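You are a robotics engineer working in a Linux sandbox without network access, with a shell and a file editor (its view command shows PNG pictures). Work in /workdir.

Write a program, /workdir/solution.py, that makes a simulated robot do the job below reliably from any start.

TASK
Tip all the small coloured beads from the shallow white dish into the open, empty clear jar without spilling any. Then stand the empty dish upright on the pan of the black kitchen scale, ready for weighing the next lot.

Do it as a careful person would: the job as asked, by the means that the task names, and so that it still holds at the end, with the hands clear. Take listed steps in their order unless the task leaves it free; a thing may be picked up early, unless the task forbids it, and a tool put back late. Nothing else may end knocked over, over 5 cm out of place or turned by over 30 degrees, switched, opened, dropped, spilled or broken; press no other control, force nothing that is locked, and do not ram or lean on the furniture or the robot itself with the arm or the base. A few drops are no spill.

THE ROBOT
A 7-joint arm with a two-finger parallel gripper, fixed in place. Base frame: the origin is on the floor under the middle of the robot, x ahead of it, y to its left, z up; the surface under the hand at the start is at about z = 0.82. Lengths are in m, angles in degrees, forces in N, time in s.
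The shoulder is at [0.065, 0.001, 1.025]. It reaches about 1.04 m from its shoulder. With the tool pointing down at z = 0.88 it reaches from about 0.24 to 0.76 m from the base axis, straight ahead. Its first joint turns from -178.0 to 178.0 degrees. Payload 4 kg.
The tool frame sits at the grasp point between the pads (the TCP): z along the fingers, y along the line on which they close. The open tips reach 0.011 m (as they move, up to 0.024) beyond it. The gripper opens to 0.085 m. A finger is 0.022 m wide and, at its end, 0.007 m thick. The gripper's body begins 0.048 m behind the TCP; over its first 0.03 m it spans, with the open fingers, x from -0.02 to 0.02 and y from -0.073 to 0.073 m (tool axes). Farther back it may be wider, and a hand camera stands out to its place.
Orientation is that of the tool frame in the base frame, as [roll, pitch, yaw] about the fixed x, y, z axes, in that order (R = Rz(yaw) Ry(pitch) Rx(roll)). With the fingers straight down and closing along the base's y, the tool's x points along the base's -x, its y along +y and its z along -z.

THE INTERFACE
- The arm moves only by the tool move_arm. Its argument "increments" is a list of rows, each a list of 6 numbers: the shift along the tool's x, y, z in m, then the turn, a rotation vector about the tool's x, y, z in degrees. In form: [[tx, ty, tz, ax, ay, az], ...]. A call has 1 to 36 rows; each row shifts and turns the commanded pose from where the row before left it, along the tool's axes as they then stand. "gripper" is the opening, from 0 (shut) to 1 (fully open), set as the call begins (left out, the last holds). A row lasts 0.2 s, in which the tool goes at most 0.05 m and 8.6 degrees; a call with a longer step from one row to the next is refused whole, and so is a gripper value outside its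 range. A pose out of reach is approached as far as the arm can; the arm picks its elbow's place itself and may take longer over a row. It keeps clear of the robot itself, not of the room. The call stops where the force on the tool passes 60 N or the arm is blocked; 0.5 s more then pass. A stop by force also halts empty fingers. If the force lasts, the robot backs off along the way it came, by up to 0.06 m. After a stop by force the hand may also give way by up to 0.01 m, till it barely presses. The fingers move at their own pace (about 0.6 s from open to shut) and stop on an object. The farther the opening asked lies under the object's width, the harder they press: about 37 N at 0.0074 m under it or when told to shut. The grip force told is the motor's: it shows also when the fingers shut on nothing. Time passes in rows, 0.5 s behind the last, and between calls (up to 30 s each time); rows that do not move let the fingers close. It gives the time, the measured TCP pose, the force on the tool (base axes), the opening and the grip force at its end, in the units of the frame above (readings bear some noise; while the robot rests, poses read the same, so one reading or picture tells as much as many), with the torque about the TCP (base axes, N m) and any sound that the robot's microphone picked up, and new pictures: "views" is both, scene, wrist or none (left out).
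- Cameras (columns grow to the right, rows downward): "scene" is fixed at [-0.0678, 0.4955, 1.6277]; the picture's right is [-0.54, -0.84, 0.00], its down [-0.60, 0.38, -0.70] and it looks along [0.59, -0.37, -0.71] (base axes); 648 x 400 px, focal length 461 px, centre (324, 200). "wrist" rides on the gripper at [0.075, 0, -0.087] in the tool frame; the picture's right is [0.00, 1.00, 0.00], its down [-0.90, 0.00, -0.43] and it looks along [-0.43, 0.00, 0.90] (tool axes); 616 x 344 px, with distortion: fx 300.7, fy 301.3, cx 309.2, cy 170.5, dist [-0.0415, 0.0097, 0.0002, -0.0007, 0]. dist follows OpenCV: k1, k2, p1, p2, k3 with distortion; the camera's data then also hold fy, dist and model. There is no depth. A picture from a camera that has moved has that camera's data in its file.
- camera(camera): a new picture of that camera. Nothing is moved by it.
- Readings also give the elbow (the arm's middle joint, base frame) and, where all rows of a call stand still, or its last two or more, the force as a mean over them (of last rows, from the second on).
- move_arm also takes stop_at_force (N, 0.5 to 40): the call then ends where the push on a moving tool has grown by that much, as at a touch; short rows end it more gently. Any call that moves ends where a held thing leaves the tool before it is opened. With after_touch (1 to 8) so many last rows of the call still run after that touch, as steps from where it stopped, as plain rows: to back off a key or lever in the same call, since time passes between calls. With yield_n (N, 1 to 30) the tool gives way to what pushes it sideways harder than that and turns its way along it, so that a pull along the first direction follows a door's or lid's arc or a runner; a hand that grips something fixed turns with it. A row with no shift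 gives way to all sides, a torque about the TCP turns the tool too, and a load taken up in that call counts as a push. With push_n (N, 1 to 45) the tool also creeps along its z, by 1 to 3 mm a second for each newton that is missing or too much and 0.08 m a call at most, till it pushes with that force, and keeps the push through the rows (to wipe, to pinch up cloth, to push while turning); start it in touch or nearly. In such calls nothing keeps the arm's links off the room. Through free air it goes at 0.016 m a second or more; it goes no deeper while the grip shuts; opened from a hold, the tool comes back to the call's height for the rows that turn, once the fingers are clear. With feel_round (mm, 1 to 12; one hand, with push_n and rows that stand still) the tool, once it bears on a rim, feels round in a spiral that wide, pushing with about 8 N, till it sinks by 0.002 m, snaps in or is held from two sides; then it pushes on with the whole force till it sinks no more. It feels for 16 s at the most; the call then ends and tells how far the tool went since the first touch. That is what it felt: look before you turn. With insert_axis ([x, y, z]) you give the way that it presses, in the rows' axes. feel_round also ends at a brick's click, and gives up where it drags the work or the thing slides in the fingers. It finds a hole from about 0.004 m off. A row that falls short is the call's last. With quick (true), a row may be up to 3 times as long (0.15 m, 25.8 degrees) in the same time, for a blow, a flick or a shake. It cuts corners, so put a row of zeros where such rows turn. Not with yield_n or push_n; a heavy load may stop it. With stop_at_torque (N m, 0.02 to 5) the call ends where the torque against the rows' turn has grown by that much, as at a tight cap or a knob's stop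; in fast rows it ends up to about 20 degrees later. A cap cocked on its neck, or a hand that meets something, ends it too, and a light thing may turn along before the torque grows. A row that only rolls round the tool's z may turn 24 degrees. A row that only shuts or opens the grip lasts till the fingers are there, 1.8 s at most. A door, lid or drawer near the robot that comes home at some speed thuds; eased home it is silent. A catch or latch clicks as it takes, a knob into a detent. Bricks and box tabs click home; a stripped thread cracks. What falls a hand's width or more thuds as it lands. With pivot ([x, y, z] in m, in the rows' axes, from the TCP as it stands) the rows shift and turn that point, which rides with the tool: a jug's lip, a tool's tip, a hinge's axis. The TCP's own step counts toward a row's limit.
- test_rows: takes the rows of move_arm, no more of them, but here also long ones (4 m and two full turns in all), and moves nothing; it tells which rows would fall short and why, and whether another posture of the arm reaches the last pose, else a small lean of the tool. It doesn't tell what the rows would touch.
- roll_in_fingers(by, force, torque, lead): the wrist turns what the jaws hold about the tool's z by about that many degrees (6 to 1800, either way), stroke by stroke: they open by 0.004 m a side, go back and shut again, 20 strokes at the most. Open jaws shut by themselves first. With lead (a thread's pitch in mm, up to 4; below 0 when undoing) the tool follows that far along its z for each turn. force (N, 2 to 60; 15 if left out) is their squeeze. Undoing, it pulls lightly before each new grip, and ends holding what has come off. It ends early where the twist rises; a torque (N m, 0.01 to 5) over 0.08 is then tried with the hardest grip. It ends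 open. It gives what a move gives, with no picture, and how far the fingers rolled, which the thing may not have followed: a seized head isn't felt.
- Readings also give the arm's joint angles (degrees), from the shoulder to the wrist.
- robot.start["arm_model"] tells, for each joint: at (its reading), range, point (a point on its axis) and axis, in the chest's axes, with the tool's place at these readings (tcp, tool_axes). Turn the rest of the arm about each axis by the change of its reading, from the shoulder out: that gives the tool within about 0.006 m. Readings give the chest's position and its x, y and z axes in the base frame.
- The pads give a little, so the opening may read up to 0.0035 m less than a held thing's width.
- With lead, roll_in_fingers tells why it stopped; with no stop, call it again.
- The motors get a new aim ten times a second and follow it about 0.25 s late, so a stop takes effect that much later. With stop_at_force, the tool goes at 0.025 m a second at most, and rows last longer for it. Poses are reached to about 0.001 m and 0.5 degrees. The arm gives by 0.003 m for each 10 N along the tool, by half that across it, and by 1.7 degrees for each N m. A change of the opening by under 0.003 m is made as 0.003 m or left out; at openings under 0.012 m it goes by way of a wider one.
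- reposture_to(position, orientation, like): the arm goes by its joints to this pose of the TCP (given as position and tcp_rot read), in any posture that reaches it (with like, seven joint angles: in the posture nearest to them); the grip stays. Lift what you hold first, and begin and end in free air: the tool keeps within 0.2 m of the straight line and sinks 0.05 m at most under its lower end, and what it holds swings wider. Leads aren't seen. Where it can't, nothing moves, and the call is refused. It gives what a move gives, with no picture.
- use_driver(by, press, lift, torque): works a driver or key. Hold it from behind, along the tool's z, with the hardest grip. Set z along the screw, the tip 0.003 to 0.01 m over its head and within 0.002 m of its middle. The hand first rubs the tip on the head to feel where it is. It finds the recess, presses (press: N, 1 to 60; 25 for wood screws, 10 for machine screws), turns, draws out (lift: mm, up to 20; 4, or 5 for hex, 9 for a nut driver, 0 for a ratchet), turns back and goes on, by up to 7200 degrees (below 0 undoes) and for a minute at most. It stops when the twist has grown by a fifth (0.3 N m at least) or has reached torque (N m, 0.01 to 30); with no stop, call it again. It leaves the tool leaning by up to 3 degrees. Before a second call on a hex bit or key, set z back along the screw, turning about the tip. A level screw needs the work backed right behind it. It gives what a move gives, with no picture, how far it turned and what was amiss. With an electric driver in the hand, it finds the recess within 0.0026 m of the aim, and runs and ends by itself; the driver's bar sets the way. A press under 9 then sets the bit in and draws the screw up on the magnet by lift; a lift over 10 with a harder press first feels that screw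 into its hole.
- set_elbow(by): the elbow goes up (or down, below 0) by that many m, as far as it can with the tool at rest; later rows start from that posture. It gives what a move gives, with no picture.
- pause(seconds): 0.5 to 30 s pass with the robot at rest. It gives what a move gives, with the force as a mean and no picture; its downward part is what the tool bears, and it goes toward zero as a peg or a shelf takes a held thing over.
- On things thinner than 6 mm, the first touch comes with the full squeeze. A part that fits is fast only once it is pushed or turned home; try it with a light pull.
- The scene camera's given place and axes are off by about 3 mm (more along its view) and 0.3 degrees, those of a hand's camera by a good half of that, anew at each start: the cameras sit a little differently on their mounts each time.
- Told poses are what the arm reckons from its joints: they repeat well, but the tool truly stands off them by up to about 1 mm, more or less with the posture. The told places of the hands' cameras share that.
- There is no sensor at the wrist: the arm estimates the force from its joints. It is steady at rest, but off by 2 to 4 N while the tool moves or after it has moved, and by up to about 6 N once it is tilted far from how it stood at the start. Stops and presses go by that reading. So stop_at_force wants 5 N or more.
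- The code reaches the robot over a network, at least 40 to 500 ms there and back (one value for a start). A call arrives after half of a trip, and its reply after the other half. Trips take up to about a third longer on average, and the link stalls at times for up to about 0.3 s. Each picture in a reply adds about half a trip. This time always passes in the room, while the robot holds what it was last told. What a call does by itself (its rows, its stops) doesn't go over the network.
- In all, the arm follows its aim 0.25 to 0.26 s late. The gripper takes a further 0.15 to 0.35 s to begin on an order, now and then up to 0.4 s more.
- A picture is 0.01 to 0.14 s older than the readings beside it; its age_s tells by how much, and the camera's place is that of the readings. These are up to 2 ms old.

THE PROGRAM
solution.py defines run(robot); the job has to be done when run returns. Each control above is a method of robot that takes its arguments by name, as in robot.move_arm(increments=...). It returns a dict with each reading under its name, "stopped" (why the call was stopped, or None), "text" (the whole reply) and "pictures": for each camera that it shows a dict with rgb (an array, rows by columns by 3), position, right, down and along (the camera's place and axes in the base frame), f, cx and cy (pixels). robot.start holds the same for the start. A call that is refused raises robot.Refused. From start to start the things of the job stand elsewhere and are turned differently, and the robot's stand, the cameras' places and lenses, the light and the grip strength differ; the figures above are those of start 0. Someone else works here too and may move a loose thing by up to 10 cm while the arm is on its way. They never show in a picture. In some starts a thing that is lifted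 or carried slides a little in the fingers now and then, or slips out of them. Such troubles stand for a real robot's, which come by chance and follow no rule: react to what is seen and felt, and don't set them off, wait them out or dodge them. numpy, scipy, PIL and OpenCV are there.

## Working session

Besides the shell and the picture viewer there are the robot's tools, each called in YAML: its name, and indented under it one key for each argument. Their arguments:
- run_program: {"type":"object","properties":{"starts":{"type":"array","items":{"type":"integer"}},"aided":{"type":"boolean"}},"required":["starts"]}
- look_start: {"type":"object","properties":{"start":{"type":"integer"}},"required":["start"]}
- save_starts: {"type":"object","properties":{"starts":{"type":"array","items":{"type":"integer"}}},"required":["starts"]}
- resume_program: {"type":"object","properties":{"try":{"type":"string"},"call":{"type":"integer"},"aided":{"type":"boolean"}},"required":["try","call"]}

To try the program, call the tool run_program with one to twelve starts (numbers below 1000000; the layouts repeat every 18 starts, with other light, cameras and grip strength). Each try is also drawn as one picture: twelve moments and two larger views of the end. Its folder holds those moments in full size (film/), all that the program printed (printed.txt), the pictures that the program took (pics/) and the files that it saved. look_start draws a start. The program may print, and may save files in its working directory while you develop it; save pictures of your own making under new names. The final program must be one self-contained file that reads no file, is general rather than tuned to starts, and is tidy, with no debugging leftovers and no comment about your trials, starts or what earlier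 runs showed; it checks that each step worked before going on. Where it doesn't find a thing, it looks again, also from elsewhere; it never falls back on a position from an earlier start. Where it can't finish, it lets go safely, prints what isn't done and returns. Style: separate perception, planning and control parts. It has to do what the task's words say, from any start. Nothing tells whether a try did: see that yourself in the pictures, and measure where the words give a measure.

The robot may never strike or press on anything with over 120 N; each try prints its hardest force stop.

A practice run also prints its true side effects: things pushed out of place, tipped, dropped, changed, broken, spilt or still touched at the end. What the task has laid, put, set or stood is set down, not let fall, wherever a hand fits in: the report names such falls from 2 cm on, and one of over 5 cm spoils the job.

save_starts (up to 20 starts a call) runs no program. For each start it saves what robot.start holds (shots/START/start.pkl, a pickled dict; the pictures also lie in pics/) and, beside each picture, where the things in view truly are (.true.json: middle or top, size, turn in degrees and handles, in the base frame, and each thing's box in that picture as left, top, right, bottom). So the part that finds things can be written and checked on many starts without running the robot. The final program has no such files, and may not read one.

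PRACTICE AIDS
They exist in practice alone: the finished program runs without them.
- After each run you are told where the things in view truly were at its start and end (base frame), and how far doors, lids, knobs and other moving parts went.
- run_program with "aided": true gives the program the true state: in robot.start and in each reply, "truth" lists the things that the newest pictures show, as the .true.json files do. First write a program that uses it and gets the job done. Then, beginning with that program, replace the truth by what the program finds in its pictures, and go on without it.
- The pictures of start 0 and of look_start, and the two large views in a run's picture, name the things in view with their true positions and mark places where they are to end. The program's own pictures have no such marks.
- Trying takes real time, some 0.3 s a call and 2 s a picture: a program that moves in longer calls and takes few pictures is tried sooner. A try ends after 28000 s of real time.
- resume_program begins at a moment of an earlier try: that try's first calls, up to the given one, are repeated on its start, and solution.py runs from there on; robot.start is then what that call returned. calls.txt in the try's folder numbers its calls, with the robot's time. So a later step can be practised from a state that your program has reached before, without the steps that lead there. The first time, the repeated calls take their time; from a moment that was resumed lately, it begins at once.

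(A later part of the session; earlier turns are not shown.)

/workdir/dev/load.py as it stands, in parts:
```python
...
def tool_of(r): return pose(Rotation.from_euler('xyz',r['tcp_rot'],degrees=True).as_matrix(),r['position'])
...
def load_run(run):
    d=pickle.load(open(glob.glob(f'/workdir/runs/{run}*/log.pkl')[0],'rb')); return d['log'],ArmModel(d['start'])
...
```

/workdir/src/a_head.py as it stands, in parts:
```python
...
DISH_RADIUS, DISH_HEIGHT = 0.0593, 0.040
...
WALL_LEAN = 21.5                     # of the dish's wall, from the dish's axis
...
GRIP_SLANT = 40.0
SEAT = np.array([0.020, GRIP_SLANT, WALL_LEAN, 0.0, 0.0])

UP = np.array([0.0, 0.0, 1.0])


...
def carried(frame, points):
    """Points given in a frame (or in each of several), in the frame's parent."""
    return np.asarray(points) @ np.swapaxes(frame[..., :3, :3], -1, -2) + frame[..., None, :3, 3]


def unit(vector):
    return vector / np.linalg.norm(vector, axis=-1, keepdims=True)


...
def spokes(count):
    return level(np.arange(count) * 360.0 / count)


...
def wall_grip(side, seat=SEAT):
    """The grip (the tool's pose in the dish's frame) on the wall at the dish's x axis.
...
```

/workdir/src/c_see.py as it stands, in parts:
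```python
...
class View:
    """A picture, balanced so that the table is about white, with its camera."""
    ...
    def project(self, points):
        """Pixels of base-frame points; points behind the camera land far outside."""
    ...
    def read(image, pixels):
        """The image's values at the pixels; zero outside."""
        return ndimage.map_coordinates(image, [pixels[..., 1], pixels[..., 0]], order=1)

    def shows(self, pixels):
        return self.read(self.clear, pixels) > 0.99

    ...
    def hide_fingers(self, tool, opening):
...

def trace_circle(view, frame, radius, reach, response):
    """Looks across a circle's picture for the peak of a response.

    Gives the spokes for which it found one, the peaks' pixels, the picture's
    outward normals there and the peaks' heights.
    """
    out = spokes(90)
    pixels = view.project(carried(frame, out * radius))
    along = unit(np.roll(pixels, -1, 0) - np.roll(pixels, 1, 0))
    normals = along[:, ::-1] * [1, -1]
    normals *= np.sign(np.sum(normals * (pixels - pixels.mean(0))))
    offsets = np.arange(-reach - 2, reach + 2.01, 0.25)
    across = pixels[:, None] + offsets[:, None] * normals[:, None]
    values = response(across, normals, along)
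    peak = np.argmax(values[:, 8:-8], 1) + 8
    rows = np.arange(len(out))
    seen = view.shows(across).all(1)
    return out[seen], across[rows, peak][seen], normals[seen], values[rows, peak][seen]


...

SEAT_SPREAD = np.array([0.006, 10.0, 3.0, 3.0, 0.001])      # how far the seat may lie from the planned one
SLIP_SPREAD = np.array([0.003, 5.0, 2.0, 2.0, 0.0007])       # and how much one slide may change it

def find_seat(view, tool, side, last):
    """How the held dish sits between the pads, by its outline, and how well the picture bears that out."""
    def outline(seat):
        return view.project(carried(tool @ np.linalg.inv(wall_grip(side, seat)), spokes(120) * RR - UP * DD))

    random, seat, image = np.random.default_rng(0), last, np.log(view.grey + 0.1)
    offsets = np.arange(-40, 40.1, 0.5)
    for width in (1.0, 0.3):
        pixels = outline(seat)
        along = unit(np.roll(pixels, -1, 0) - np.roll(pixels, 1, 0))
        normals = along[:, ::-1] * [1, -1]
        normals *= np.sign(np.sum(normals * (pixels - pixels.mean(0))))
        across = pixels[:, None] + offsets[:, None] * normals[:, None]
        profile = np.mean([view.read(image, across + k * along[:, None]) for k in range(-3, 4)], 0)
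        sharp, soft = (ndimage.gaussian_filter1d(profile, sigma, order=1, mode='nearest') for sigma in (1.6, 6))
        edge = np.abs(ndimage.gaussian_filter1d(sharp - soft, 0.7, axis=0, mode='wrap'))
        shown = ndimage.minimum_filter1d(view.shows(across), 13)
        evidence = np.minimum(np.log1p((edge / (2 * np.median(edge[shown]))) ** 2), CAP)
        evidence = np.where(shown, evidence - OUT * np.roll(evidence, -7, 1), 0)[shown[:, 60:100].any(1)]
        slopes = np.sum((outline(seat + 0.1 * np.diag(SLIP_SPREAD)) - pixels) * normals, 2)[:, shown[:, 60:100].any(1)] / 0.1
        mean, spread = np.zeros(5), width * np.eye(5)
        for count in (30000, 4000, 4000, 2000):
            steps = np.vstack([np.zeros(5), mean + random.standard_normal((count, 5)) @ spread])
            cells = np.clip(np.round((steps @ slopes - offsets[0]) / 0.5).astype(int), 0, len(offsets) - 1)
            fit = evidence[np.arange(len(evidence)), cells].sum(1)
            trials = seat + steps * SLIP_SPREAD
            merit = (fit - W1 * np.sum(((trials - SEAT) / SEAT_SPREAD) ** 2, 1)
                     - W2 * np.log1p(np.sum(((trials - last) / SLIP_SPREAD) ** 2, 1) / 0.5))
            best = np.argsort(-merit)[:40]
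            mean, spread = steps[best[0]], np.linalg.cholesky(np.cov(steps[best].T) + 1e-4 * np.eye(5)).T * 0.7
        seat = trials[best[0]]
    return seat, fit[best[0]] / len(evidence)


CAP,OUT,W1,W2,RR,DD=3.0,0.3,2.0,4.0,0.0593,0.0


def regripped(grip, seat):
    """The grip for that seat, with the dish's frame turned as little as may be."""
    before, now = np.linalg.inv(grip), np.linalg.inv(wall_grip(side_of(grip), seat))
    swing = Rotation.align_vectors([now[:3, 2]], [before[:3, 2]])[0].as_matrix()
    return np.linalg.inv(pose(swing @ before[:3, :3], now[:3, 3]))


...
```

```bash
cd /workdir && cat src/e_control.py src/f_job.py src/z_log.py
```

```text
# =============================================================== control

# Paces: the most that the tool shifts and turns in one row.
BRISK, STEADY, GENTLE, CREEPING, POURING = (0.04, 7.0), (0.024, 5.0), (0.008, 2.0), (0.002, 1.0), (0.002, 0.5)
MAX_ROWS = 36
STILL = [0.0] * 6


def rows_through(start, poses):
    """The increments that take the tool from the start through the poses."""
    steps = np.linalg.inv(np.array([start, *poses[:-1]])) @ np.array(poses)
    return np.hstack([steps[:, :3, 3], Rotation.from_matrix(steps[:, :3, :3]).as_rotvec(degrees=True)]).tolist()


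def paced(start, legs, pace):
    """Poses along the legs, one for each row, in batches that each ease in and out."""
    marks = np.array([start] + [leg(part) for leg in legs for part in np.linspace(0, 1, 25)])
    distance, angle = gap_between(marks[:-1], marks[1:])
    effort = np.cumsum(np.r_[0, np.maximum(distance / pace[0], angle / pace[1]) + 1e-6])
    batches = int(np.ceil(effort[-1] / (MAX_ROWS - 2)))
    rows = np.arange(int(np.ceil(effort[-1] / batches)) + 2)
    ramp = np.cumsum(np.minimum(np.minimum(rows + 1, rows[::-1] + 1), 3))
    for batch in range(batches):
        index = np.interp((batch + ramp / ramp[-1]) * effort[-1] / batches, effort, np.arange(len(marks)))
        before = np.minimum(index.astype(int), len(marks) - 2)
        yield blend(marks[before], marks[before + 1], (index - before)[:, None])


class Arm:
    """Moves the tool, and keeps the robot's last readings."""

    def __init__(self, robot):
        self.robot, self.model = robot, ArmModel(robot.start)
        self.note(robot.start)

    def note(self, reply, aim=None):
        """Takes in a reply. The next rows count from halfway between the aim and the measured pose."""
        self.tool = pose(Rotation.from_euler('xyz', reply['tcp_rot'], degrees=True).as_matrix(), reply['position'])
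        self.joints, self.opening = np.array(reply['joint angles']), reply['opening']
        self.aim = self.tool if aim is None or reply['stopped'] else blend(aim, self.tool, 0.5)

    def move(self, pace, *legs, **options):
        """Follows the legs. With stop_at_force, tells whether a touch ended the move."""
        for poses in paced(self.aim, legs, pace):
            reply = self.robot.move_arm(increments=rows_through(self.aim, poses), **options)
            self.note(reply, poses[-1])
            if reply['stopped'] and 'stop_at_force' in options:
                return True
            distance, angle = gap_between(self.tool, poses[-1])
            if reply['stopped'] or distance > 0.008 or angle > 3:
                self.aim = self.tool
                raise Trouble(reply['stopped'] or 'the arm fell short of a pose')
        return False

    def go(self, pace, target, **options):
        return self.move(pace, straight(self.aim, target), **options)

    def set_opening(self, opening):
        self.note(self.robot.move_arm(increments=[STILL] * 3, gripper=opening / MAX_OPENING), self.aim)

    def take_posture(self, target, like):
        """Goes to the target in the posture nearest to those joint angles; tells whether it could."""
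        try:
            self.note(self.robot.reposture_to(
                position=target[:3, 3].tolist(), like=[float(angle) for angle in like],
                orientation=Rotation.from_matrix(target[:3, :3]).as_euler('xyz', degrees=True).tolist()))
        except self.robot.Refused:
            return False
        return True

    def first_feasible(self, options, purpose):
        """The best option whose route the robot itself finds within its reach."""
        for option in options[:6]:
            route = option.route[::-1][::1 + len(option.route) // MAX_ROWS][::-1]
            if 'would fall short' not in self.robot.test_rows(increments=rows_through(self.aim, route)):
                return option.choice
        raise Trouble(f'there is no safe way to {purpose}')

    def views(self, cameras='both'):
        """New pictures, by camera, with the robot's own parts masked."""
        reply = self.robot.move_arm(increments=[STILL], views=cameras)
        self.note(reply, self.aim)
        views = {name: View(picture) for name, picture in reply['pictures'].items()}
        views['wrist'].hide_fingers(self.tool, self.opening)
        if 'scene' in views:
            centres, radii = self.model.balls(self.joints[None])
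            for centre, radius in zip(centres[0], radii):
                views['scene'].hide_ball(centre, radius + 0.005)
        return views


# =============================================================== the job

APPROACH_OPENING = 0.030
PINCH_OPENINGS = (0.003, 0.011)   # what the fingers read with the wall between them
TOUCH_FORCE = 6.0
POUR_STOPS = (72, 82, 90, 96, 102, 108, 114, 121, 129, 138, FULL_TILT)   # tilts at which the aim is checked
DOUBT = {'dish': 0.008, 'jar': 0.008, 'shut_jar': 0.02, 'pan': 0.03}   # of a thing seen in passing
ATTEMPTS = 4


class Job:
    """The steps of the task, each checked before the next."""

    def __init__(self, robot):
        self.arm, self.room = Arm(robot), Room()
        self.middle = None      # of the working area
        self.grip = None        # while the dish is held
        self.emptied = False
        self.weighable = False

    # ----------------------------------------------------------- looking

    def observe(self, subject=None, cameras='both'):
        """Updates the grip and the room from new pictures; gives what the hand's camera found, and the views.

        The subject is measured anew. The other things, seen less well, change only if they have clearly moved.
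        """
        views, found = self.arm.views(cameras), set()
        finders = {'jar': find_jar, 'shut_jar': find_shut_jar, 'pan': find_scale}
        if self.grip is None:
            finders['dish'] = partial(find_dish, base=self.room.dish_base)
        else:
            found = self.observe_held_dish(views)
        for name, find in finders.items():
            last = getattr(self.room, name)
            near, half = (self.middle, 0.6) if last is None else (last, 0.14)
            for camera in sorted(views, reverse=True):
                if views[camera].steepness(at_height(near, 0.06)) < (10 if name == subject else 28):
                    continue
                place = find(views[camera], near, half)
                if place is None:
                    continue
                doubt = 0.03 if camera == 'scene' else 0.0 if name == subject else DOUBT[name]
                if last is None or np.linalg.norm(place - last) > doubt:
                    setattr(self.room, name, place)
                if camera == 'wrist':
                    found.add(name)
                break
        return found, views

    def observe_held_dish(self, views):
        """Measures how the dish sits in the fingers and looks for beads in it; then masks it."""
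        self.require_hold()
        found, grip = set(), find_held_dish(views['wrist'], self.arm.tool, self.grip)
        if grip is not None:
            self.grip = grip
            found.add('grip')
        dish = self.arm.tool @ np.linalg.inv(self.grip)
        if beads_in(views['wrist'], dish):
            found.add('beads')
        for view in views.values():
            view.hide(carried(dish, 1.03 * dish_outline(32)))
        return found

    def look_at(self, place, distance, subject=None):
        arm = self.arm
        options = plan_look(arm.model, self.room, arm.tool, arm.joints, at_height(place, 0.04), distance)
        arm.go(BRISK, arm.first_feasible(options, 'look from above'))
        return self.observe(subject)

    def locate(self, name, distance):
        """Finds a thing with the empty hand's camera: from close by, else from elsewhere over the table."""
        aside = 0.22 * level(heading_of(self.middle) + 90)[:2]
        for spot in (self.middle, self.middle + aside, self.middle - aside, None):
            if getattr(self.room, name) is not None:
                found, views = self.look_at(getattr(self.room, name), distance, name)
                if name in found:
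                    return views
                setattr(self.room, name, None)
            if spot is not None:
                self.look_at(spot, 0.42)
        raise Trouble(f'the {name} is nowhere to be seen')

    def survey(self):
        """Takes a handy posture over the table and finds the things and the walls."""
        scene = View(self.arm.robot.start['pictures']['scene'])
        self.middle = (scene.origin + scene.axes[2] * (TABLE_Z - scene.origin[2]) / scene.axes[2, 2])[:2]
        seen = [place for place in (find_jar(scene, self.middle, 0.6), find_dish(scene, self.middle, 0.6),
                                    find_scale(scene, self.middle, 0.6)) if place is not None]
        self.middle = 0.53 * unit(np.mean(seen or [self.middle], 0))
        self.arm.take_posture(looking_at(at_height(self.middle, 0), 0.5, 0.0, 75.0),
                              (heading_of(self.middle), 0, 0, 90, 0, 60, 0))
        found, views = self.observe()
        views = list(views.values())
        self.map_surroundings(views)
        for name in ('pan', 'jar'):
            if name not in found:
                views.append(self.locate(name, 0.42)['wrist'])
                self.map_surroundings(views)

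    def map_surroundings(self, views):
        room = self.room
        room.bottle = find_bottle(views, self.middle, 0.7)
        things = [place for place in (room.dish, room.jar, room.pan, room.shut_jar, room.bottle) if place is not None]
        room.walls = find_table_edges(views, things or [self.middle])

    def shift_since(self, earlier):
        """How far any of the loose things lies from where it was."""
        pairs = [(getattr(earlier, name), getattr(self.room, name)) for name in ('dish', 'jar', 'shut_jar')]
        return max(np.linalg.norm(a - b) for a, b in pairs if a is not None and b is not None)

    # ------------------------------------------------------------ taking

    def require_hold(self):
        if not PINCH_OPENINGS[0] < self.arm.opening < PINCH_OPENINGS[1]:
            self.grip = None
            raise Trouble('the dish is not between the fingers')

    def reach_for_dish(self):
        """Brings the open fingers close over the wall; gives the grip and grasp, or None if things have moved."""
        arm, room = self.arm, self.room
        self.locate('dish', 0.30)
        options = plan_pick(arm.model, room, arm.tool, arm.joints, not self.emptied)
        grip, heading = arm.first_feasible(options, 'take the dish')
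        planned = replace(room)

        def grasp():
            return holding(stance(at_height(room.dish, room.dish_base + DISH_HEIGHT), heading), grip)

        arm.go(BRISK, approach_legs(grasp())[0](0.0), gripper=1.0)
        if 'dish' not in self.observe()[0] or self.shift_since(planned) > 0.015:
            return None
        down = approach_legs(grasp())[0]
        arm.move(STEADY, down, gripper=APPROACH_OPENING / MAX_OPENING)
        if 'dish' not in self.observe()[0] or self.shift_since(planned) > 0.015:
            arm.go(STEADY, down(0.0), gripper=1.0)
            return None
        return grip, grasp()

    def pick(self):
        """Pinches the dish's wall and lifts the dish level."""
        arm = self.arm
        reached = next(filter(None, (self.reach_for_dish() for _ in range(ATTEMPTS))), None)
        if reached is None:
            raise Trouble('the dish did not stay where it was seen')
        grip, grasp = reached
        if arm.move(GENTLE, approach_legs(grasp)[1], stop_at_force=TOUCH_FORCE):
            raise Trouble('the fingers met something on their way to the wall')
        arm.set_opening(0.0)
        self.grip = grip
        for height, pace in ((self.room.dish_base + DISH_HEIGHT + 0.012, GENTLE), (CARRY_HEIGHT, STEADY)):
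            self.require_hold()
            self.hold_level(self.room.dish, height, pace)
            if 'grip' not in self.observe(cameras='wrist')[0]:
                raise Trouble('the dish is not seen in the hand')

    def hold_level(self, spot, height, pace):
        start = stance_of(self.arm.aim, self.grip)
        self.arm.move(pace, carrying(start, stance(at_height(spot, height), start[3]), self.grip))

    # ----------------------------------------------------------- pouring

    def reach_jar(self):
        """Brings the lip over the jar; gives the heading, or None if the jar is not where it was."""
        arm, room = self.arm, self.room
        options = plan_pour(arm.model, room, arm.aim, arm.joints, self.grip)
        self.grip, start, heading = arm.first_feasible(options, 'pour')
        planned = replace(room)
        tilt, turn, _ = legs_to_jar(start, room.jar, heading, self.grip)
        arm.move(STEADY, tilt, turn)
        self.observe('jar')
        if self.shift_since(planned) < 0.02:
            arm.move(STEADY, legs_to_jar(start, room.jar, heading, self.grip)[2])
            if {'jar', 'grip'} <= self.observe('jar')[0] and self.shift_since(planned) < 0.02:
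                return heading
            arm.go(STEADY, holding(waiting_stance(planned.jar, heading), self.grip))
        self.hold_level(waiting_stance(planned.jar, heading)[:2], CARRY_HEIGHT, STEADY)
        self.observe()
        return None

    def pour(self):
        """Tips the dish slowly about its lip, checking the aim on the way, and rights it again."""
        arm, room = self.arm, self.room
        heading = next((h for h in (self.reach_jar() for _ in range(ATTEMPTS)) if h is not None), None)
        if heading is None:
            raise Trouble('the jar is not seen under the dish')
        tilt = READY_TILT
        for stop in POUR_STOPS:
            arm.move(POURING if 80 < stop < 140 else CREEPING, tipping(room.jar, heading, tilt, stop, self.grip))
            tilt = stop
            found = self.observe('jar', 'wrist')[0]
        arm.move(STEADY, tipping(room.jar, heading, tilt, READY_TILT, self.grip, lift=0.01),
                 carrying(pouring_stance(room.jar, heading, READY_TILT, self.grip, 0.01),
                          waiting_stance(room.jar, heading), self.grip))
        self.emptied = 'beads' not in self.observe()[0]

    # ------------------------------------------------------ setting down

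    def set_down(self):
        """Stands the dish on the pan by touch and draws the hand away."""
        arm, room = self.arm, self.room
        for _ in range(ATTEMPTS):
            spot, start = room.pan, stance_of(arm.aim, self.grip)
            options = plan_set_down(arm.model, room, arm.joints, start, self.grip, spot, SCALE_HEIGHT)
            heading = arm.first_feasible(options, 'set the dish down')
            arm.move(STEADY, carrying(start, stance(at_height(spot, CARRY_HEIGHT), heading), self.grip))
            self.observe()
            if np.linalg.norm(room.pan - spot) < 0.015:
                break
        self.lower(room.pan, SCALE_HEIGHT)

    def lower(self, spot, base):
        arm = self.arm
        self.hold_level(spot, base + DISH_HEIGHT + 0.03, STEADY)
        self.observe(cameras='wrist')
        self.hold_level(spot, base + DISH_HEIGHT + 0.008, GENTLE)
        if not arm.go(CREEPING, shifted(arm.aim, -0.02 * UP), stop_at_force=TOUCH_FORCE):
            raise Trouble('the dish found nothing to stand on')
        self.room.dish, self.room.dish_base = spot, base
        self.withdraw()

    def withdraw(self):
        """Lets go and draws the fingers up along the wall."""
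        self.arm.set_opening(APPROACH_OPENING)
        self.grip = None
        down, close_in = approach_legs(self.arm.aim)
        self.arm.go(GENTLE, close_in(0.0))
        self.arm.go(STEADY, down(0.0), gripper=1.0)

    def inspect(self):
        room = self.room
        pan = room.pan
        view = self.locate('dish', 0.28)['wrist']
        self.emptied = not beads_in(view, pose(position=at_height(room.dish, room.dish_base + DISH_HEIGHT)))
        self.weighable = np.linalg.norm(room.dish - pan) < 0.025


def run(robot):
    job = Job(robot)
    job.survey()
    job.pick()
    job.pour()
    job.set_down()
    job.inspect()
    print('done', job.emptied, job.weighable)


import pickle, traceback, sys as _sys
_run = run
_lines = []
def _say(*a): _lines.append(' '.join(map(str, a)))
class _Spy:
    def __init__(s, robot):
        s._r = robot; s.start = robot.start; s.Refused = robot.Refused; s.log = []; s.last = robot.start; s.n = 0; s.truth = {}
    def __getattr__(s, name):
        f = getattr(s._r, name)
        def g(**kw):
            r = f(**kw); s.n += 1
            if name != 'test_rows': s.last = r
            elif 'would fall short' in r: _say('  test_rows:', r['text'][:200].replace('\n', ' '))
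            if r.get('stopped') or 'out of reach' in r.get('text', ''):
                _say('  call', s.n, 't', r.get('t'), _sys._getframe(2).f_code.co_name, r.get('stopped'), r['position'], r['opening'], r['contact_force'], 'SHORT' * ('out of reach' in r['text']))
            if 'sound' in r.get('text', '') : _say('  call', s.n, [l for l in r['text'].split('\n') if 'sound' in l])
            return r
        return g
_observe = Job.observe
def _obs(self, *a, **k):
    spy = self.arm.robot; g0 = self.grip; r0 = replace(self.room)
    try:
        out = _observe(self, *a, **k)
    finally:
        r = spy.last
        spy.log.append(dict(reply=r, grip=g0, room=r0, call=spy.n, by=_sys._getframe(1).f_code.co_name))
    tr = {}
    for x in r.get('truth', []) or []: tr.setdefault(x['name'], x)
    s = '%2d c%d t%.0f %s' % (len(spy.log) - 1, spy.n, r['t'], _sys._getframe(1).f_code.co_name)
    for n, tn in (('dish', 'sorting dish'), ('jar', 'bead jar'), ('pan', 'kitchen scale pan')):
        p = getattr(self.room, n)
        if n == 'dish' and self.grip is not None: continue
        s += ' ' + (n.upper() if n in out[0] else n)
        if p is None: s += '=None'
        elif tn in tr: s += '(%.1f,%.1f)' % tuple(1000 * (p - np.array(tr[tn].get('centre', tr[tn].get('top')))[:2]))
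        elif getattr(r0, n) is not None: s += '[%.1f,%.1f]' % tuple(1000 * (p - getattr(r0, n)))
    if self.room.shut_jar is not None and (r0.shut_jar is None or np.linalg.norm(r0.shut_jar - self.room.shut_jar) > 0.012): s += ' shut(%.3f,%.3f)' % tuple(self.room.shut_jar)
    if self.grip is not None:
        d = self.arm.tool @ np.linalg.inv(self.grip); tilt = np.degrees(np.arccos(np.clip(d[2, 2], -1, 1)))
        s += ' %s tilt %.1f dg(%.1f,%.1f) op %.1f' % ('GRIP' if 'grip' in out[0] else 'nogrip', tilt, 1000 * gap_between(np.linalg.inv(g0), np.linalg.inv(self.grip))[0], gap_between(g0, self.grip)[1], 1000 * r['opening'])
        if 'sorting dish' in tr:
            s += ' err(%.1f,%.1f,%.1f;%.1f)' % (*(1000 * (d[:3, 3] - 0.0195 * d[:3, 2] - tr['sorting dish']['centre'])), tilt - tr['sorting dish'].get('tilt', 0))
        if 'beads' in out[0]: s += ' beads'
    _say(s)
    return out
Job.observe = _obs
_ff = Arm.first_feasible
def _first(self, options, purpose):
    c = _ff(self, options, purpose)
    if 'look' not in purpose:
        o = [o for o in options if o.choice is c][0]
        what = '' if 'set' in purpose else 'side %d b %.0f' % (np.sign(np.cross(c[0][:3, 0], c[0][:3, 3])[2]), heading_of(c[0][:3, 3]))
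        _say('  plan', purpose, what, 'h %.0f' % (c if 'set' in purpose else c[-1]), 'merit %.2f' % o.merit, 'n', len(options), np.round(o.joints).astype(int), 'from', np.round(self.joints).astype(int))
    return c
Arm.first_feasible = _first
def run(robot):
    spy = _Spy(robot)
    try: _run(spy)
    except Exception: traceback.print_exc(file=_sys.stdout)
    open('trace.txt', 'w').write('\n'.join(_lines) + '\n')
    for e in spy.log:
        e['reply'] = dict(e['reply']); e['room'] = dict(e['room'].__dict__)
    pickle.dump(dict(log=spy.log, start={k: v for k, v in robot.start.items()}), open('log.pkl', 'wb'))
```

```bash
cd /workdir && cat dev/load.py dev/r4.py dev/r1.py dev/r2.py dev/r3.py; ls runs runs/* | head -60; cat sheet.py
```

```text
import pickle,json,glob,sys,time
import numpy as np
src=''.join(open(f).read() for f in sorted(glob.glob('/workdir/src/[a-y]_*.py')))
exec(compile(src,'sol','exec'))
np.set_printoptions(precision=3,suppress=True,linewidth=170)
def tool_of(r): return pose(Rotation.from_euler('xyz',r['tcp_rot'],degrees=True).as_matrix(),r['position'])
def mkviews(r,model):
    out={}
    for n,p in r['pictures'].items():
        v=View(p)
        if n=='wrist': v.hide_fingers(tool_of(r),r['opening'])
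        else:
            c,rad=model.balls(np.array([r['joint angles']]))
            for a,b in zip(c[0],rad): v.hide_ball(a,b+0.005)
        out[n]=v
    return out
def true_things(s):
    t={}
    for c in ('scene','wrist'):
        for x in json.load(open(f'/workdir/shots/{s}/pics/000_{c}.true.json'))['things']:
            t.setdefault(x['name'],np.array(x.get('centre',x.get('top')))[:2])
    return t
def load_run(run):
    d=pickle.load(open(glob.glob(f'/workdir/runs/{run}*/log.pkl')[0],'rb')); return d['log'],ArmModel(d['start'])
def truth_of(r):
    tr={}
    for x in r.get('truth',[]) or []: tr.setdefault(x['name'],x)
    return tr
exec(open('/workdir/dev/load.py').read())
import os
exec(os.environ.get('SET',''))
allv=[]
for run in sys.argv[1:]:
    L,M=load_run(run); seat=SEAT; E=[]; t0=time.time(); rows=[]
    for i,e in enumerate(L):
        if e['grip'] is None: seat=SEAT; continue
        r=e['reply']; t=truth_of(r).get('sorting dish'); tool=tool_of(r); side=side_of(e['grip'])
        v=View(r['pictures']['wrist']); v.hide_fingers(tool,r['opening'])
        seat,q=find_seat(v,tool,side,seat); d=tool@np.linalg.inv(wall_grip(side,seat))
        if t is None: continue
        err=(d[:3,3]-0.0195*d[:3,2]-t['centre'])@tool[:3,:3]*1000*[1,side,1]; dt=np.degrees(np.arccos(d[2,2]))-t['tilt']
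        E.append([*err,dt,q]); rows.append('  %d seat %s q %.2f err %s %.1f op %.1f'%(i,np.round(seat*[1000,1,1,1,1000],1),q,np.round(err,1),dt,r['opening']*1000))
    E=np.array(E); allv.append(E)
    print(run,'mean',E.mean(0).round(1),'sd',E.std(0).round(1),'maxdev',np.abs(E-np.median(E,0)).max(0).round(1),'minq %.2f'%E[:,4].min(),'%.2fs'%((time.time()-t0)/len(E)))
    if os.environ.get('V'): print('\n'.join(rows))
print('ALL mean',np.vstack(allv).mean(0).round(2),'within sd',np.vstack([E-E.mean(0) for E in allv]).std(0).round(2))
exec(open('/workdir/dev/load.py').read())
L,M=load_run('008')
ob=Raster.best
def b(self,s):
    r=ob(self,s); print('   best',r); return r
Raster.best=b
of=fit_circle
def fit_circle(*a):
    r=of(*a); print('   fit',r); return r
for i in (1,2,3,22,23,24):
    V=mkviews(L[i]['reply'],M); t=truth_of(L[i]['reply'])['sorting dish']; print(i,t)
    find_dish(V['wrist'],t['centre'][:2],0.14,0.018*(i>20))
print(L[22]['reply']['truth'])
exec(open('/workdir/dev/load.py').read())
ims=[]
for a in sys.argv[1:]:
    run,i=a.split(':'); L,M=load_run(run); e=L[int(i)]; r=e['reply']; v=mkviews(r,M)['wrist']; tool=tool_of(r)
    g1=L[int(i)+1]['grip'] if int(i)+1<len(L) and L[int(i)+1]['grip'] is not None else e['grip']
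    im=r['pictures']['wrist']['rgb'][...,::-1].astype(np.float32)
    px=v.project(carried(tool@np.linalg.inv(e['grip']),spokes(40)*DISH_RADIUS)); x0=int(np.clip(px[:,0].mean()-135,0,616-270))
    c=im[90:344,x0:x0+270]; c=np.clip(c*200/np.percentile(c,85),0,255).astype(np.uint8); k=2.3
    c=cv2.resize(c,None,fx=k,fy=k,interpolation=cv2.INTER_CUBIC)
    for g,col in ((e['grip'],(0,255,0)),(g1,(0,0,255))):
        for p in v.project(carried(tool@np.linalg.inv(g),spokes(40)*DISH_RADIUS)): cv2.circle(c,(int((p[0]-x0+.5)*k),int((p[1]-90+.5)*k)),1,col,-1)
    cv2.putText(c,a,(5,18),0,0.6,(0,255,255),2); ims.append(c)
while len(ims)%3: ims.append(np.zeros_like(ims[0]))
cv2.imwrite('m.png',np.vstack([np.hstack(ims[i:i+3]) for i in range(0,len(ims),3)]))
exec(open('/workdir/dev/load.py').read())
print('nominal',carried(np.linalg.inv(wall_grip(1)),[[0,0,-0.0195]])*1000, np.linalg.inv(wall_grip(1))[:3,2])
for run in sys.argv[1:]:
    L,M=load_run(run); out=[];last=None
    for i,e in enumerate(L):
        if e['grip'] is None: continue
        r=e['reply']; t=truth_of(r).get('sorting dish'); tool=tool_of(r)
        side=np.sign(np.cross(e['grip'][:3,0],e['grip'][:3,3])[2])
        c=carried(np.linalg.inv(tool),[t['centre']])[0]*1000*[1,side,1]
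        n=(tool@np.linalg.inv(wall_grip(side)))[2,2]
        if last is None or np.linalg.norm(c-last)>1.6: out.append('%d:(%.1f,%.1f,%.1f) op%.1f tilt %d d%.0f'%(i,*c,r['opening']*1000,t['tilt'],t['tilt']-np.degrees(np.arccos(n)))); last=c
    print(run,'side',side,'F',r['gripper_force'],L[5]['reply']['gripper_force'],' | '.join(out))
runs:
002_start0
003_start1
004_start1
005_start1
006_start6
007_start0
008_start0
009_start2
009_start3
009_start4
009_start5
009_start6
009_start7

runs/002_start0:
calls.txt
film
film.png
log.pkl
pics
printed.txt
solution.py

runs/003_start1:
calls.txt
film
film.png
log.pkl
pics
printed.txt
solution.py

runs/004_start1:
calls.txt
film
film.png
log.pkl
pics
printed.txt
solution.py

runs/005_start1:
calls.txt
film
film.png
log.pkl
pics
printed.txt
solution.py

runs/006_start6:
calls.txt
film
film.png
log.pkl
pics
printed.txt
solution.py

import sys,pickle,cv2,numpy as np
run,cam,cols,scale=sys.argv[1],sys.argv[2],int(sys.argv[3]),float(sys.argv[4])
import glob
L=pickle.load(open(glob.glob(f'/workdir/runs/{run}*/log.pkl')[0],'rb'))['log']
idx=[int(x) for x in sys.argv[5:]] or range(len(L))
ims=[]
for i in idx:
    if i>=len(L) or cam not in L[i]['reply']['pictures']: continue
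    a=L[i]['reply']['pictures'][cam]['rgb'][...,::-1].astype(np.float32)
    a=np.clip(a*225/np.percentile(a,97),0,255).astype(np.uint8)
    a=cv2.resize(a,None,fx=scale,fy=scale,interpolation=cv2.INTER_AREA if scale<1 else cv2.INTER_CUBIC)
    cv2.putText(a,str(i%len(L)),(5,18),0,0.6,(0,255,255),2); ims.append(a)
while len(ims)%cols: ims.append(np.zeros_like(ims[0]))
cv2.imwrite('/workdir/m.png',np.vstack([np.hstack(ims[i:i+cols]) for i in range(0,len(ims),cols)]))
```

```bash
cd /workdir && python - <<'EOF'
s=open('src/c_see.py').read()
a=s.index("SEAT_SPREAD = np.array"); b=s.index("def regripped")
new='''def find_seat(view, tool, side, last):
    """How the held dish sits between the pads, by its outline, or None if it is not seen there.

    Many seats are tried. The best lies on crisp edges, near the planned seat and, if it can, at the last one.
    """
    def outline(seat):
        dish = tool @ np.linalg.inv(wall_grip(side, seat))
        return view.project(carried(dish, spokes(120) * (DISH_RADIUS + 0.0002) + 0.001 * UP))

    random, seat, image = np.random.default_rng(0), last, np.log(view.grey + 0.1)
    offsets = np.arange(-40, 40.1, 0.5)
    for width in (1.0, 0.3):
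        pixels = outline(seat)
        along, normals = tangents_and_normals(pixels)
        across = pixels[:, None] + offsets[:, None] * normals[:, None]
        profile = np.mean([view.read(image, across + k * along[:, None]) for k in range(-3, 4)], 0)
        sharp, soft = (ndimage.gaussian_filter1d(profile, sigma, order=1, mode='nearest') for sigma in (1.6, 6))
        edge = np.abs(ndimage.gaussian_filter1d(sharp - soft, 0.7, axis=0, mode='wrap'))
        shown = ndimage.minimum_filter1d(view.shows(across), 13)
        used = shown[:, np.abs(offsets) < 10].any(1)
        evidence = (np.minimum(np.log1p((edge / (2 * np.median(edge[shown]) + 1e-9)) ** 2), 5) * shown)[used]
        slopes = np.sum((outline(seat + 0.1 * np.diag(SLIDE_SPREAD)) - pixels) * normals, 2)[:, used] / 0.1
        mean, spread = np.zeros(5), width * np.eye(5)
        for count in (30000, 4000, 4000, 2000):
            steps = np.vstack([np.zeros(5), mean + random.standard_normal((count, 5)) @ spread])
            cells = np.clip(np.round((steps @ slopes - offsets[0]) / 0.5).astype(int), 0, len(offsets) - 1)
            fit, seats = evidence[np.arange(len(evidence)), cells], seat + steps * SLIDE_SPREAD
            merit = (fit.sum(1) - 5 * np.sum(((seats - SEAT) / SEAT_SPREAD) ** 2, 1)
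                     - 8 * np.log1p(2 * np.sum(((seats - last) / SLIDE_SPREAD) ** 2, 1)))
            best = np.argsort(-merit)[:40]
            mean, spread = steps[best[0]], 0.7 * np.linalg.cholesky(np.cov(steps[best].T) + 1e-4 * np.eye(5)).T
        seat = seats[best[0]]
    find_seat.q = fit[best[0]].mean()
    return seat if fit[best[0]].mean() > 0.0 else None


'''
s=s[:a]+new+s[b:]
s=s.replace('''def trace_circle(view''','''def tangents_and_normals(pixels):
    """Unit vectors along a closed curve in a picture, and outward from it."""
    along = unit(np.roll(pixels, -1, 0) - np.roll(pixels, 1, 0))
    normals = along[:, ::-1] * [1, -1]
    return along, normals * np.sign(np.sum(normals * (pixels - pixels.mean(0))))


def trace_circle(view''')
s=s.replace('''    along = unit(np.roll(pixels, -1, 0) - np.roll(pixels, 1, 0))
    normals = along[:, ::-1] * [1, -1]
    normals *= np.sign(np.sum(normals * (pixels - pixels.mean(0))))
    offsets = np.arange(-reach''','''    along, normals = tangents_and_normals(pixels)
    offsets = np.arange(-reach''')
open('src/c_see.py','w').write(s)
s=open('src/a_head.py').read()
s=s.replace('''SEAT = np.array([0.020, GRIP_SLANT, WALL_LEAN, 0.0, 0.0])
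''','''SEAT = np.array([0.020, GRIP_SLANT, WALL_LEAN, 0.0, 0.0])
SEAT_SPREAD = np.array([0.006, 10.0, 3.0, 3.0, 0.001])     # how far the true seat may lie from this one
SLIDE_SPREAD = np.array([0.003, 5.0, 2.0, 2.0, 0.0007])    # and how much one slide may change it
''')
open('src/a_head.py','w').write(s)
s=open('dev/r4.py').read()
s=s.replace("seat,q=find_seat(v,tool,side,seat);","seat=find_seat(v,tool,side,seat); q=find_seat.q;")
open('dev/r4.py','w').write(s)
EOF
python dev/r4.py 008_start0 009_start2 009_start3 009_start4 009_start5 009_start6 009_start7
cat > dev/r5.py <<'EOF'
exec(open('/workdir/dev/load.py').read())
# quality on pictures with no dish in the hand
qs=[]
for run in sys.argv[1:]:
    L,M=load_run(run)
    for i,e in enumerate(L):
        if e['grip'] is not None: continue
        r=e['reply']; tool=tool_of(r)
        for side in (1,-1):
            v=View(r['pictures']['wrist']); v.hide_fingers(tool,r['opening'])
            find_seat(v,tool,side,SEAT); qs.append(find_seat.q)
print(np.sort(qs).round(2))
EOF
python dev/r5.py 008_start0 009_start2 009_start3 009_start4 009_start5 009_start6 009_start7
```

```text
008_start0 mean [ 0.5 -1.9 -0.8  1.4  4.2] sd [0.6 0.5 1.1 0.6 0.3] maxdev [1.9 1.1 2.2 1.3 0.7] minq 3.56 0.10s
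009_start2 mean [-0.1  0.6  0.6 -0.5  3.7] sd [0.6 0.3 0.4 0.8 0.3] maxdev [1.3 0.6 1.  1.9 0.7] minq 2.93 0.13s
009_start3 mean [ 0.4 -0.3 -1.8  0.8  3.8] sd [0.7 0.8 0.9 0.6 0.4] maxdev [2.1 1.6 2.2 1.2 1. ] minq 2.94 0.12s
009_start4 mean [-2.9 -0.5  1.5  0.7  3.1] sd [1.2 0.6 0.9 0.8 0.5] maxdev [2.  1.4 1.4 1.8 1.1] minq 2.32 0.11s
009_start5 mean [ 0.7 -1.  -1.5  1.1  3.8] sd [0.6 0.6 0.7 0.6 0.2] maxdev [1.  1.  1.8 2.3 0.4] minq 3.40 0.11s
009_start6 mean [-1.1 -0.  -1.2  0.8  3.9] sd [0.4 0.4 0.8 0.8 0.3] maxdev [1.  1.1 1.9 2.4 0.7] minq 3.27 0.10s
009_start7 mean [-2.3 -0.1  1.7  0.8  3.6] sd [0.7 0.6 0.7 0.8 0.4] maxdev [1.3 1.4 1.6 2.1 1.3] minq 2.46 0.10s
ALL mean [-0.48 -0.46 -0.37  0.72  3.8 ] within sd [0.68 0.56 0.8  0.71 0.35]
[0.62 0.69 0.69 0.71 0.75 0.77 0.78 0.78 0.79 0.83 0.89 0.9  0.9  0.9  0.91 0.93 0.93 0.93 0.94 0.96 0.96 0.97 1.   1.   1.06 1.07 1.07 1.07 1.09 1.1  1.1  1.1  1.11
 1.12 1.14 1.16 1.19 1.21 1.22 1.23 1.26 1.26 1.27 1.27 1.27 1.28 1.32 1.34 1.35 1.37 1.42 1.43 1.43 1.44 1.46 1.46 1.53 1.53 1.58 1.58 1.59 1.68 1.77 1.83 1.85 1.98
 1.99 2.26 2.46 2.69 3.04 3.65]
```

```bash
cd /workdir && python dev/r1.py; cat runs/009_start3/trace.txt 2>/dev/null || ls runs/009_start3
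```

```text
1 {'name': 'sorting dish', 'centre': [0.371, 0.343, 0.841], 'size': [0.12, 0.117, 0.041], 'yaw': 115.0, 'tilt': 0, 'foot_top_z': [0.82, 0.861]}
   best (array([0.371, 0.343]), 0.9615374803543091)
   fit (array([0.37 , 0.344]), np.float64(0.9777777777777777))
2 {'name': 'sorting dish', 'centre': [0.371, 0.343, 0.841], 'size': [0.12, 0.117, 0.041], 'yaw': 115.0, 'tilt': 0, 'foot_top_z': [0.82, 0.861]}
   best (array([0.371, 0.343]), 0.9392386674880981)
   fit (array([0.371, 0.345]), np.float64(0.9222222222222223))
3 {'name': 'sorting dish', 'centre': [0.371, 0.343, 0.841], 'size': [0.12, 0.117, 0.041], 'yaw': 115.0, 'tilt': 0, 'foot_top_z': [0.82, 0.861]}
   best (array([0.377, 0.347]), 0.8895977139472961)
   fit (array([0.373, 0.346]), np.float64(0.4222222222222222))
22 {'name': 'sorting dish', 'centre': [0.628, 0.078, 0.859], 'size': [0.12, 0.117, 0.041], 'yaw': 159.0, 'tilt': 0, 'foot_top_z': [0.838, 0.879]}
   best (array([0.628, 0.076]), 1.0917607545852661)
   fit (array([0.628, 0.08 ]), np.float64(0.05555555555555555))
23 {'name': 'sorting dish', 'centre': [0.628, 0.078, 0.859], 'size': [0.12, 0.117, 0.041], 'yaw': 159.0, 'tilt': 0, 'foot_top_z': [0.838, 0.879]}
   best (array([0.624, 0.078]), 1.0850393772125244)
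   fit (array([0.626, 0.079]), np.float64(0.9))
24 {'name': 'sorting dish', 'centre': [0.628, 0.078, 0.859], 'size': [0.12, 0.117, 0.041], 'yaw': 159.0, 'tilt': 0, 'foot_top_z': [0.838, 0.879]}
   best (array([0.63 , 0.078]), 1.0687553882598877)
   fit (array([0.628, 0.08 ]), np.float64(0.07777777777777778))
[{'name': 'sorting dish', 'centre': [0.628, 0.078, 0.859], 'size': [0.12, 0.117, 0.041], 'yaw': 159.0, 'tilt': 0, 'foot_top_z': [0.838, 0.879]}, {'name': 'bead jar', 'centre': [0.555, 0.284, 0.869], 'size': [0.064, 0.064, 0.098], 'yaw': -128.0, 'tilt': 0, 'foot_top_z': [0.82, 0.918]}, {'name': 'kitchen scale pan', 'top': [0.637, 0.072, 0.838], 'size': [0.146, 0.14], 'yaw': -45.0}, {'name': 'kitchen scale', 'centre': [0.624, 0.059, 0.829], 'size': [0.17, 0.22, 0.018], 'yaw': -45.0, 'tilt': 0, 'foot_top_z': [0.82, 0.838]}, {'name': 'kitchen scale tare button', 'centre': [0.602, -0.041, 0.839], 'handles': [[0.602, -0.041, 0.841]], 'moves': 'slides', 'axis': [0.0, 0.0, -1.0], 'now': -0.0, 'shut_open': [0.0, 0.002]}, {'name': 'spray bottle trigger', 'centre': [0.872, 0.033, 1.045], 'handles': [[0.867, 0.038, 1.04]], 'moves': 'turns', 'axis': [-0.71, -0.71, 0.0], 'pivot': [0.875, 0.03, 1.068], 'now': -0.0, 'shut_open': [0.0, 20.0]}, {'name': 'jar lid', 'centre': [0.657, 0.304, 0.827], 'size': [0.054, 0.054, 0.015], 'yaw': -45.0, 'tilt': 0, 'foot_top_z': [0.82, 0.835]}, {'name': 'sponge', 'centre': [0.721, -0.155, 0.836], 'corners': [[0.775, -0.156, 0.823], [0.702, -0.105, 0.823], [0.667, -0.154, 0.823], [0.741, -0.206, 0.837]], 'top_z': 0.852}, {'name': 'spray bottle', 'centre': [0.898, 0.007, 0.955], 'size': [0.111, 0.058, 0.27], 'yaw': -45.0, 'tilt': 0, 'foot_top_z': [0.82, 1.09]}, {'name': 'top craft chest drawer', 'centre': [0.531, 0.107, 0.696], 'handles': [[0.25, 0.129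, 0.715], [0.553, -0.174, 0.715]], 'moves': 'slides', 'axis': [-0.71, -0.71, 0.0], 'now': 0.0, 'shut_open': [0.0, 0.373]}]
 0 c2 t9 survey DISH(-0.2,-1.9) JAR(-0.6,-0.3) PAN(-1.8,-1.5) shut(0.460,0.572)
 1 c5 t13 look_at DISH(0.3,-1.8) JAR(-0.6,-0.3) pan(-1.8,-1.5)
  plan take the dish side 1 b 6 h 90 merit 5.26 n 6 [  54   26  -40  105   55   87 -106] from [ 33 -13 -12 123   0  45  -7]
 2 c8 t20 reach_for_dish DISH(0.3,-1.8) JAR(-0.6,-0.3) PAN(-1.8,-1.5)
 3 c10 t23 reach_for_dish DISH(0.3,-1.8) JAR(-0.6,-0.3) pan(-1.8,-1.5)
 4 c14 t30 pick jar(-0.6,-0.3) pan(-1.8,-1.5) GRIP tilt 2.9 dg(2.5,3.0) op 7.0 err(0.3,-0.9,0.0;1.9) beads
 5 c16 t34 pick JAR(-0.6,-0.3) PAN(-1.8,-1.5) GRIP tilt 1.3 dg(2.8,1.4) op 7.0 err(-0.1,-3.1,-0.6;-0.7) beads
  plan pour side 1 b 141 h -44 merit 2.44 n 28 [-20  86 -60  67 -37  86 -21] from [  56   24  -36  107   54   83 -107]
 6 c19 t40 reach_jar jar(-0.6,-0.3) pan[0.0,0.0] GRIP tilt 42.8 dg(2.7,2.1) op 6.7 err(0.9,-1.0,-0.2;-0.2) beads
 7 c21 t43 reach_jar JAR(-0.4,-1.2) pan[0.0,0.0] GRIP tilt 62.0 dg(2.2,1.1) op 6.7 err(1.2,-0.7,2.1;0.0) beads
 8 c23 t48 pour JAR(-0.5,-0.7) pan[0.0,0.0] GRIP tilt 71.6 dg(0.5,0.4) op 6.7 err(1.4,-0.5,1.0;-0.4) beads
 9 c25 t55 pour JAR(-0.1,-0.8) pan[0.0,0.0] GRIP tilt 82.0 dg(0.7,0.4) op 6.7 err(1.7,-1.0,1.2;-0.0) beads
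10 c27 t60 pour JAR(-0.1,-0.8) pan[0.0,0.0] GRIP tilt 88.3 dg(2.2,1.6) op 6.3 err(1.3,-0.4,0.5;0.3) beads
11 c29 t66 pour JAR(-0.1,-1.0) pan[0.0,0.0] GRIP tilt 96.1 dg(0.4,0.2) op 6.3 err(1.5,-1.4,0.5;0.1) beads
12 c31 t71 pour JAR(0.3,-0.9) pan[0.0,0.0] GRIP tilt 101.6 dg(0.2,0.3) op 6.3 err(1.3,-0.3,0.1;0.6) beads
13 c33 t76 pour JAR(0.5,-0.8) pan[0.0,0.0] GRIP tilt 107.4 dg(1.2,0.9) op 6.3 err(-0.1,0.5,-1.2;-0.6) beads
14 c35 t81 pour JAR(0.5,-0.9) pan[0.0,0.0] GRIP tilt 113.3 dg(0.8,1.0) op 6.3 err(1.0,-0.4,-0.8;-0.7) beads
15 c37 t87 pour JAR(0.6,-0.9) pan[0.0,0.0] GRIP tilt 120.7 dg(3.5,1.6) op 6.3 err(-2.8,2.1,-0.9;-1.3) beads
16 c39 t93 pour JAR(1.9,-1.5) pan[0.0,0.0] GRIP tilt 129.4 dg(3.8,1.7) op 6.3 err(0.9,-0.6,-1.1;-0.6)
17 c41 t100 pour jar(1.9,-1.5) pan[0.0,0.0] GRIP tilt 133.0 dg(15.4,7.2) op 6.3 err(-12.2,9.6,1.6;-5.0) beads
18 c44 t111 pour jar(1.9,-1.5) pan[0.0,0.0] GRIP tilt 148.8 dg(2.8,1.5) op 5.2 err(-11.1,5.9,6.9;0.8)
19 c46 t118 pour jar(1.9,-1.5) pan[0.0,0.0] GRIP tilt 46.3 dg(12.8,13.6) op 4.8 err(1.1,-0.3,0.7;-0.7)
  plan set the dish down  h -64 merit 2.89 n 20 [ 28  45 -14  50  41  85 -53] from [  9  22 -39  85   1  57 -47]
20 c49 t124 set_down jar(1.9,-1.5) pan(-1.8,-1.5) GRIP tilt 0.4 dg(0.7,0.5) op 4.8 err(0.9,0.1,1.5;-0.6)
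21 c51 t127 lower jar(1.9,-1.5) pan(-1.8,-1.5) GRIP tilt 0.6 dg(0.8,0.8) op 4.8 err(0.4,-0.1,1.3;-0.4)
  call 53 t 132.0 go stopped in row 9: the force on the tool changed by as much as was asked; the commanded pose now lies on the row's line, as far along as the tool got [0.6521, 0.2078, 0.8862] 0.0048 [0.8, 0.2, -0.8] 
22 c59 t142 look_at DISH(-0.4,-0.7) jar(1.9,-1.5) pan(-1.8,-1.5)
```

```bash
cd /workdir && python sheet.py 008_start0 wrist 2 1 21 22 23 24
```

```text
(no output)
```

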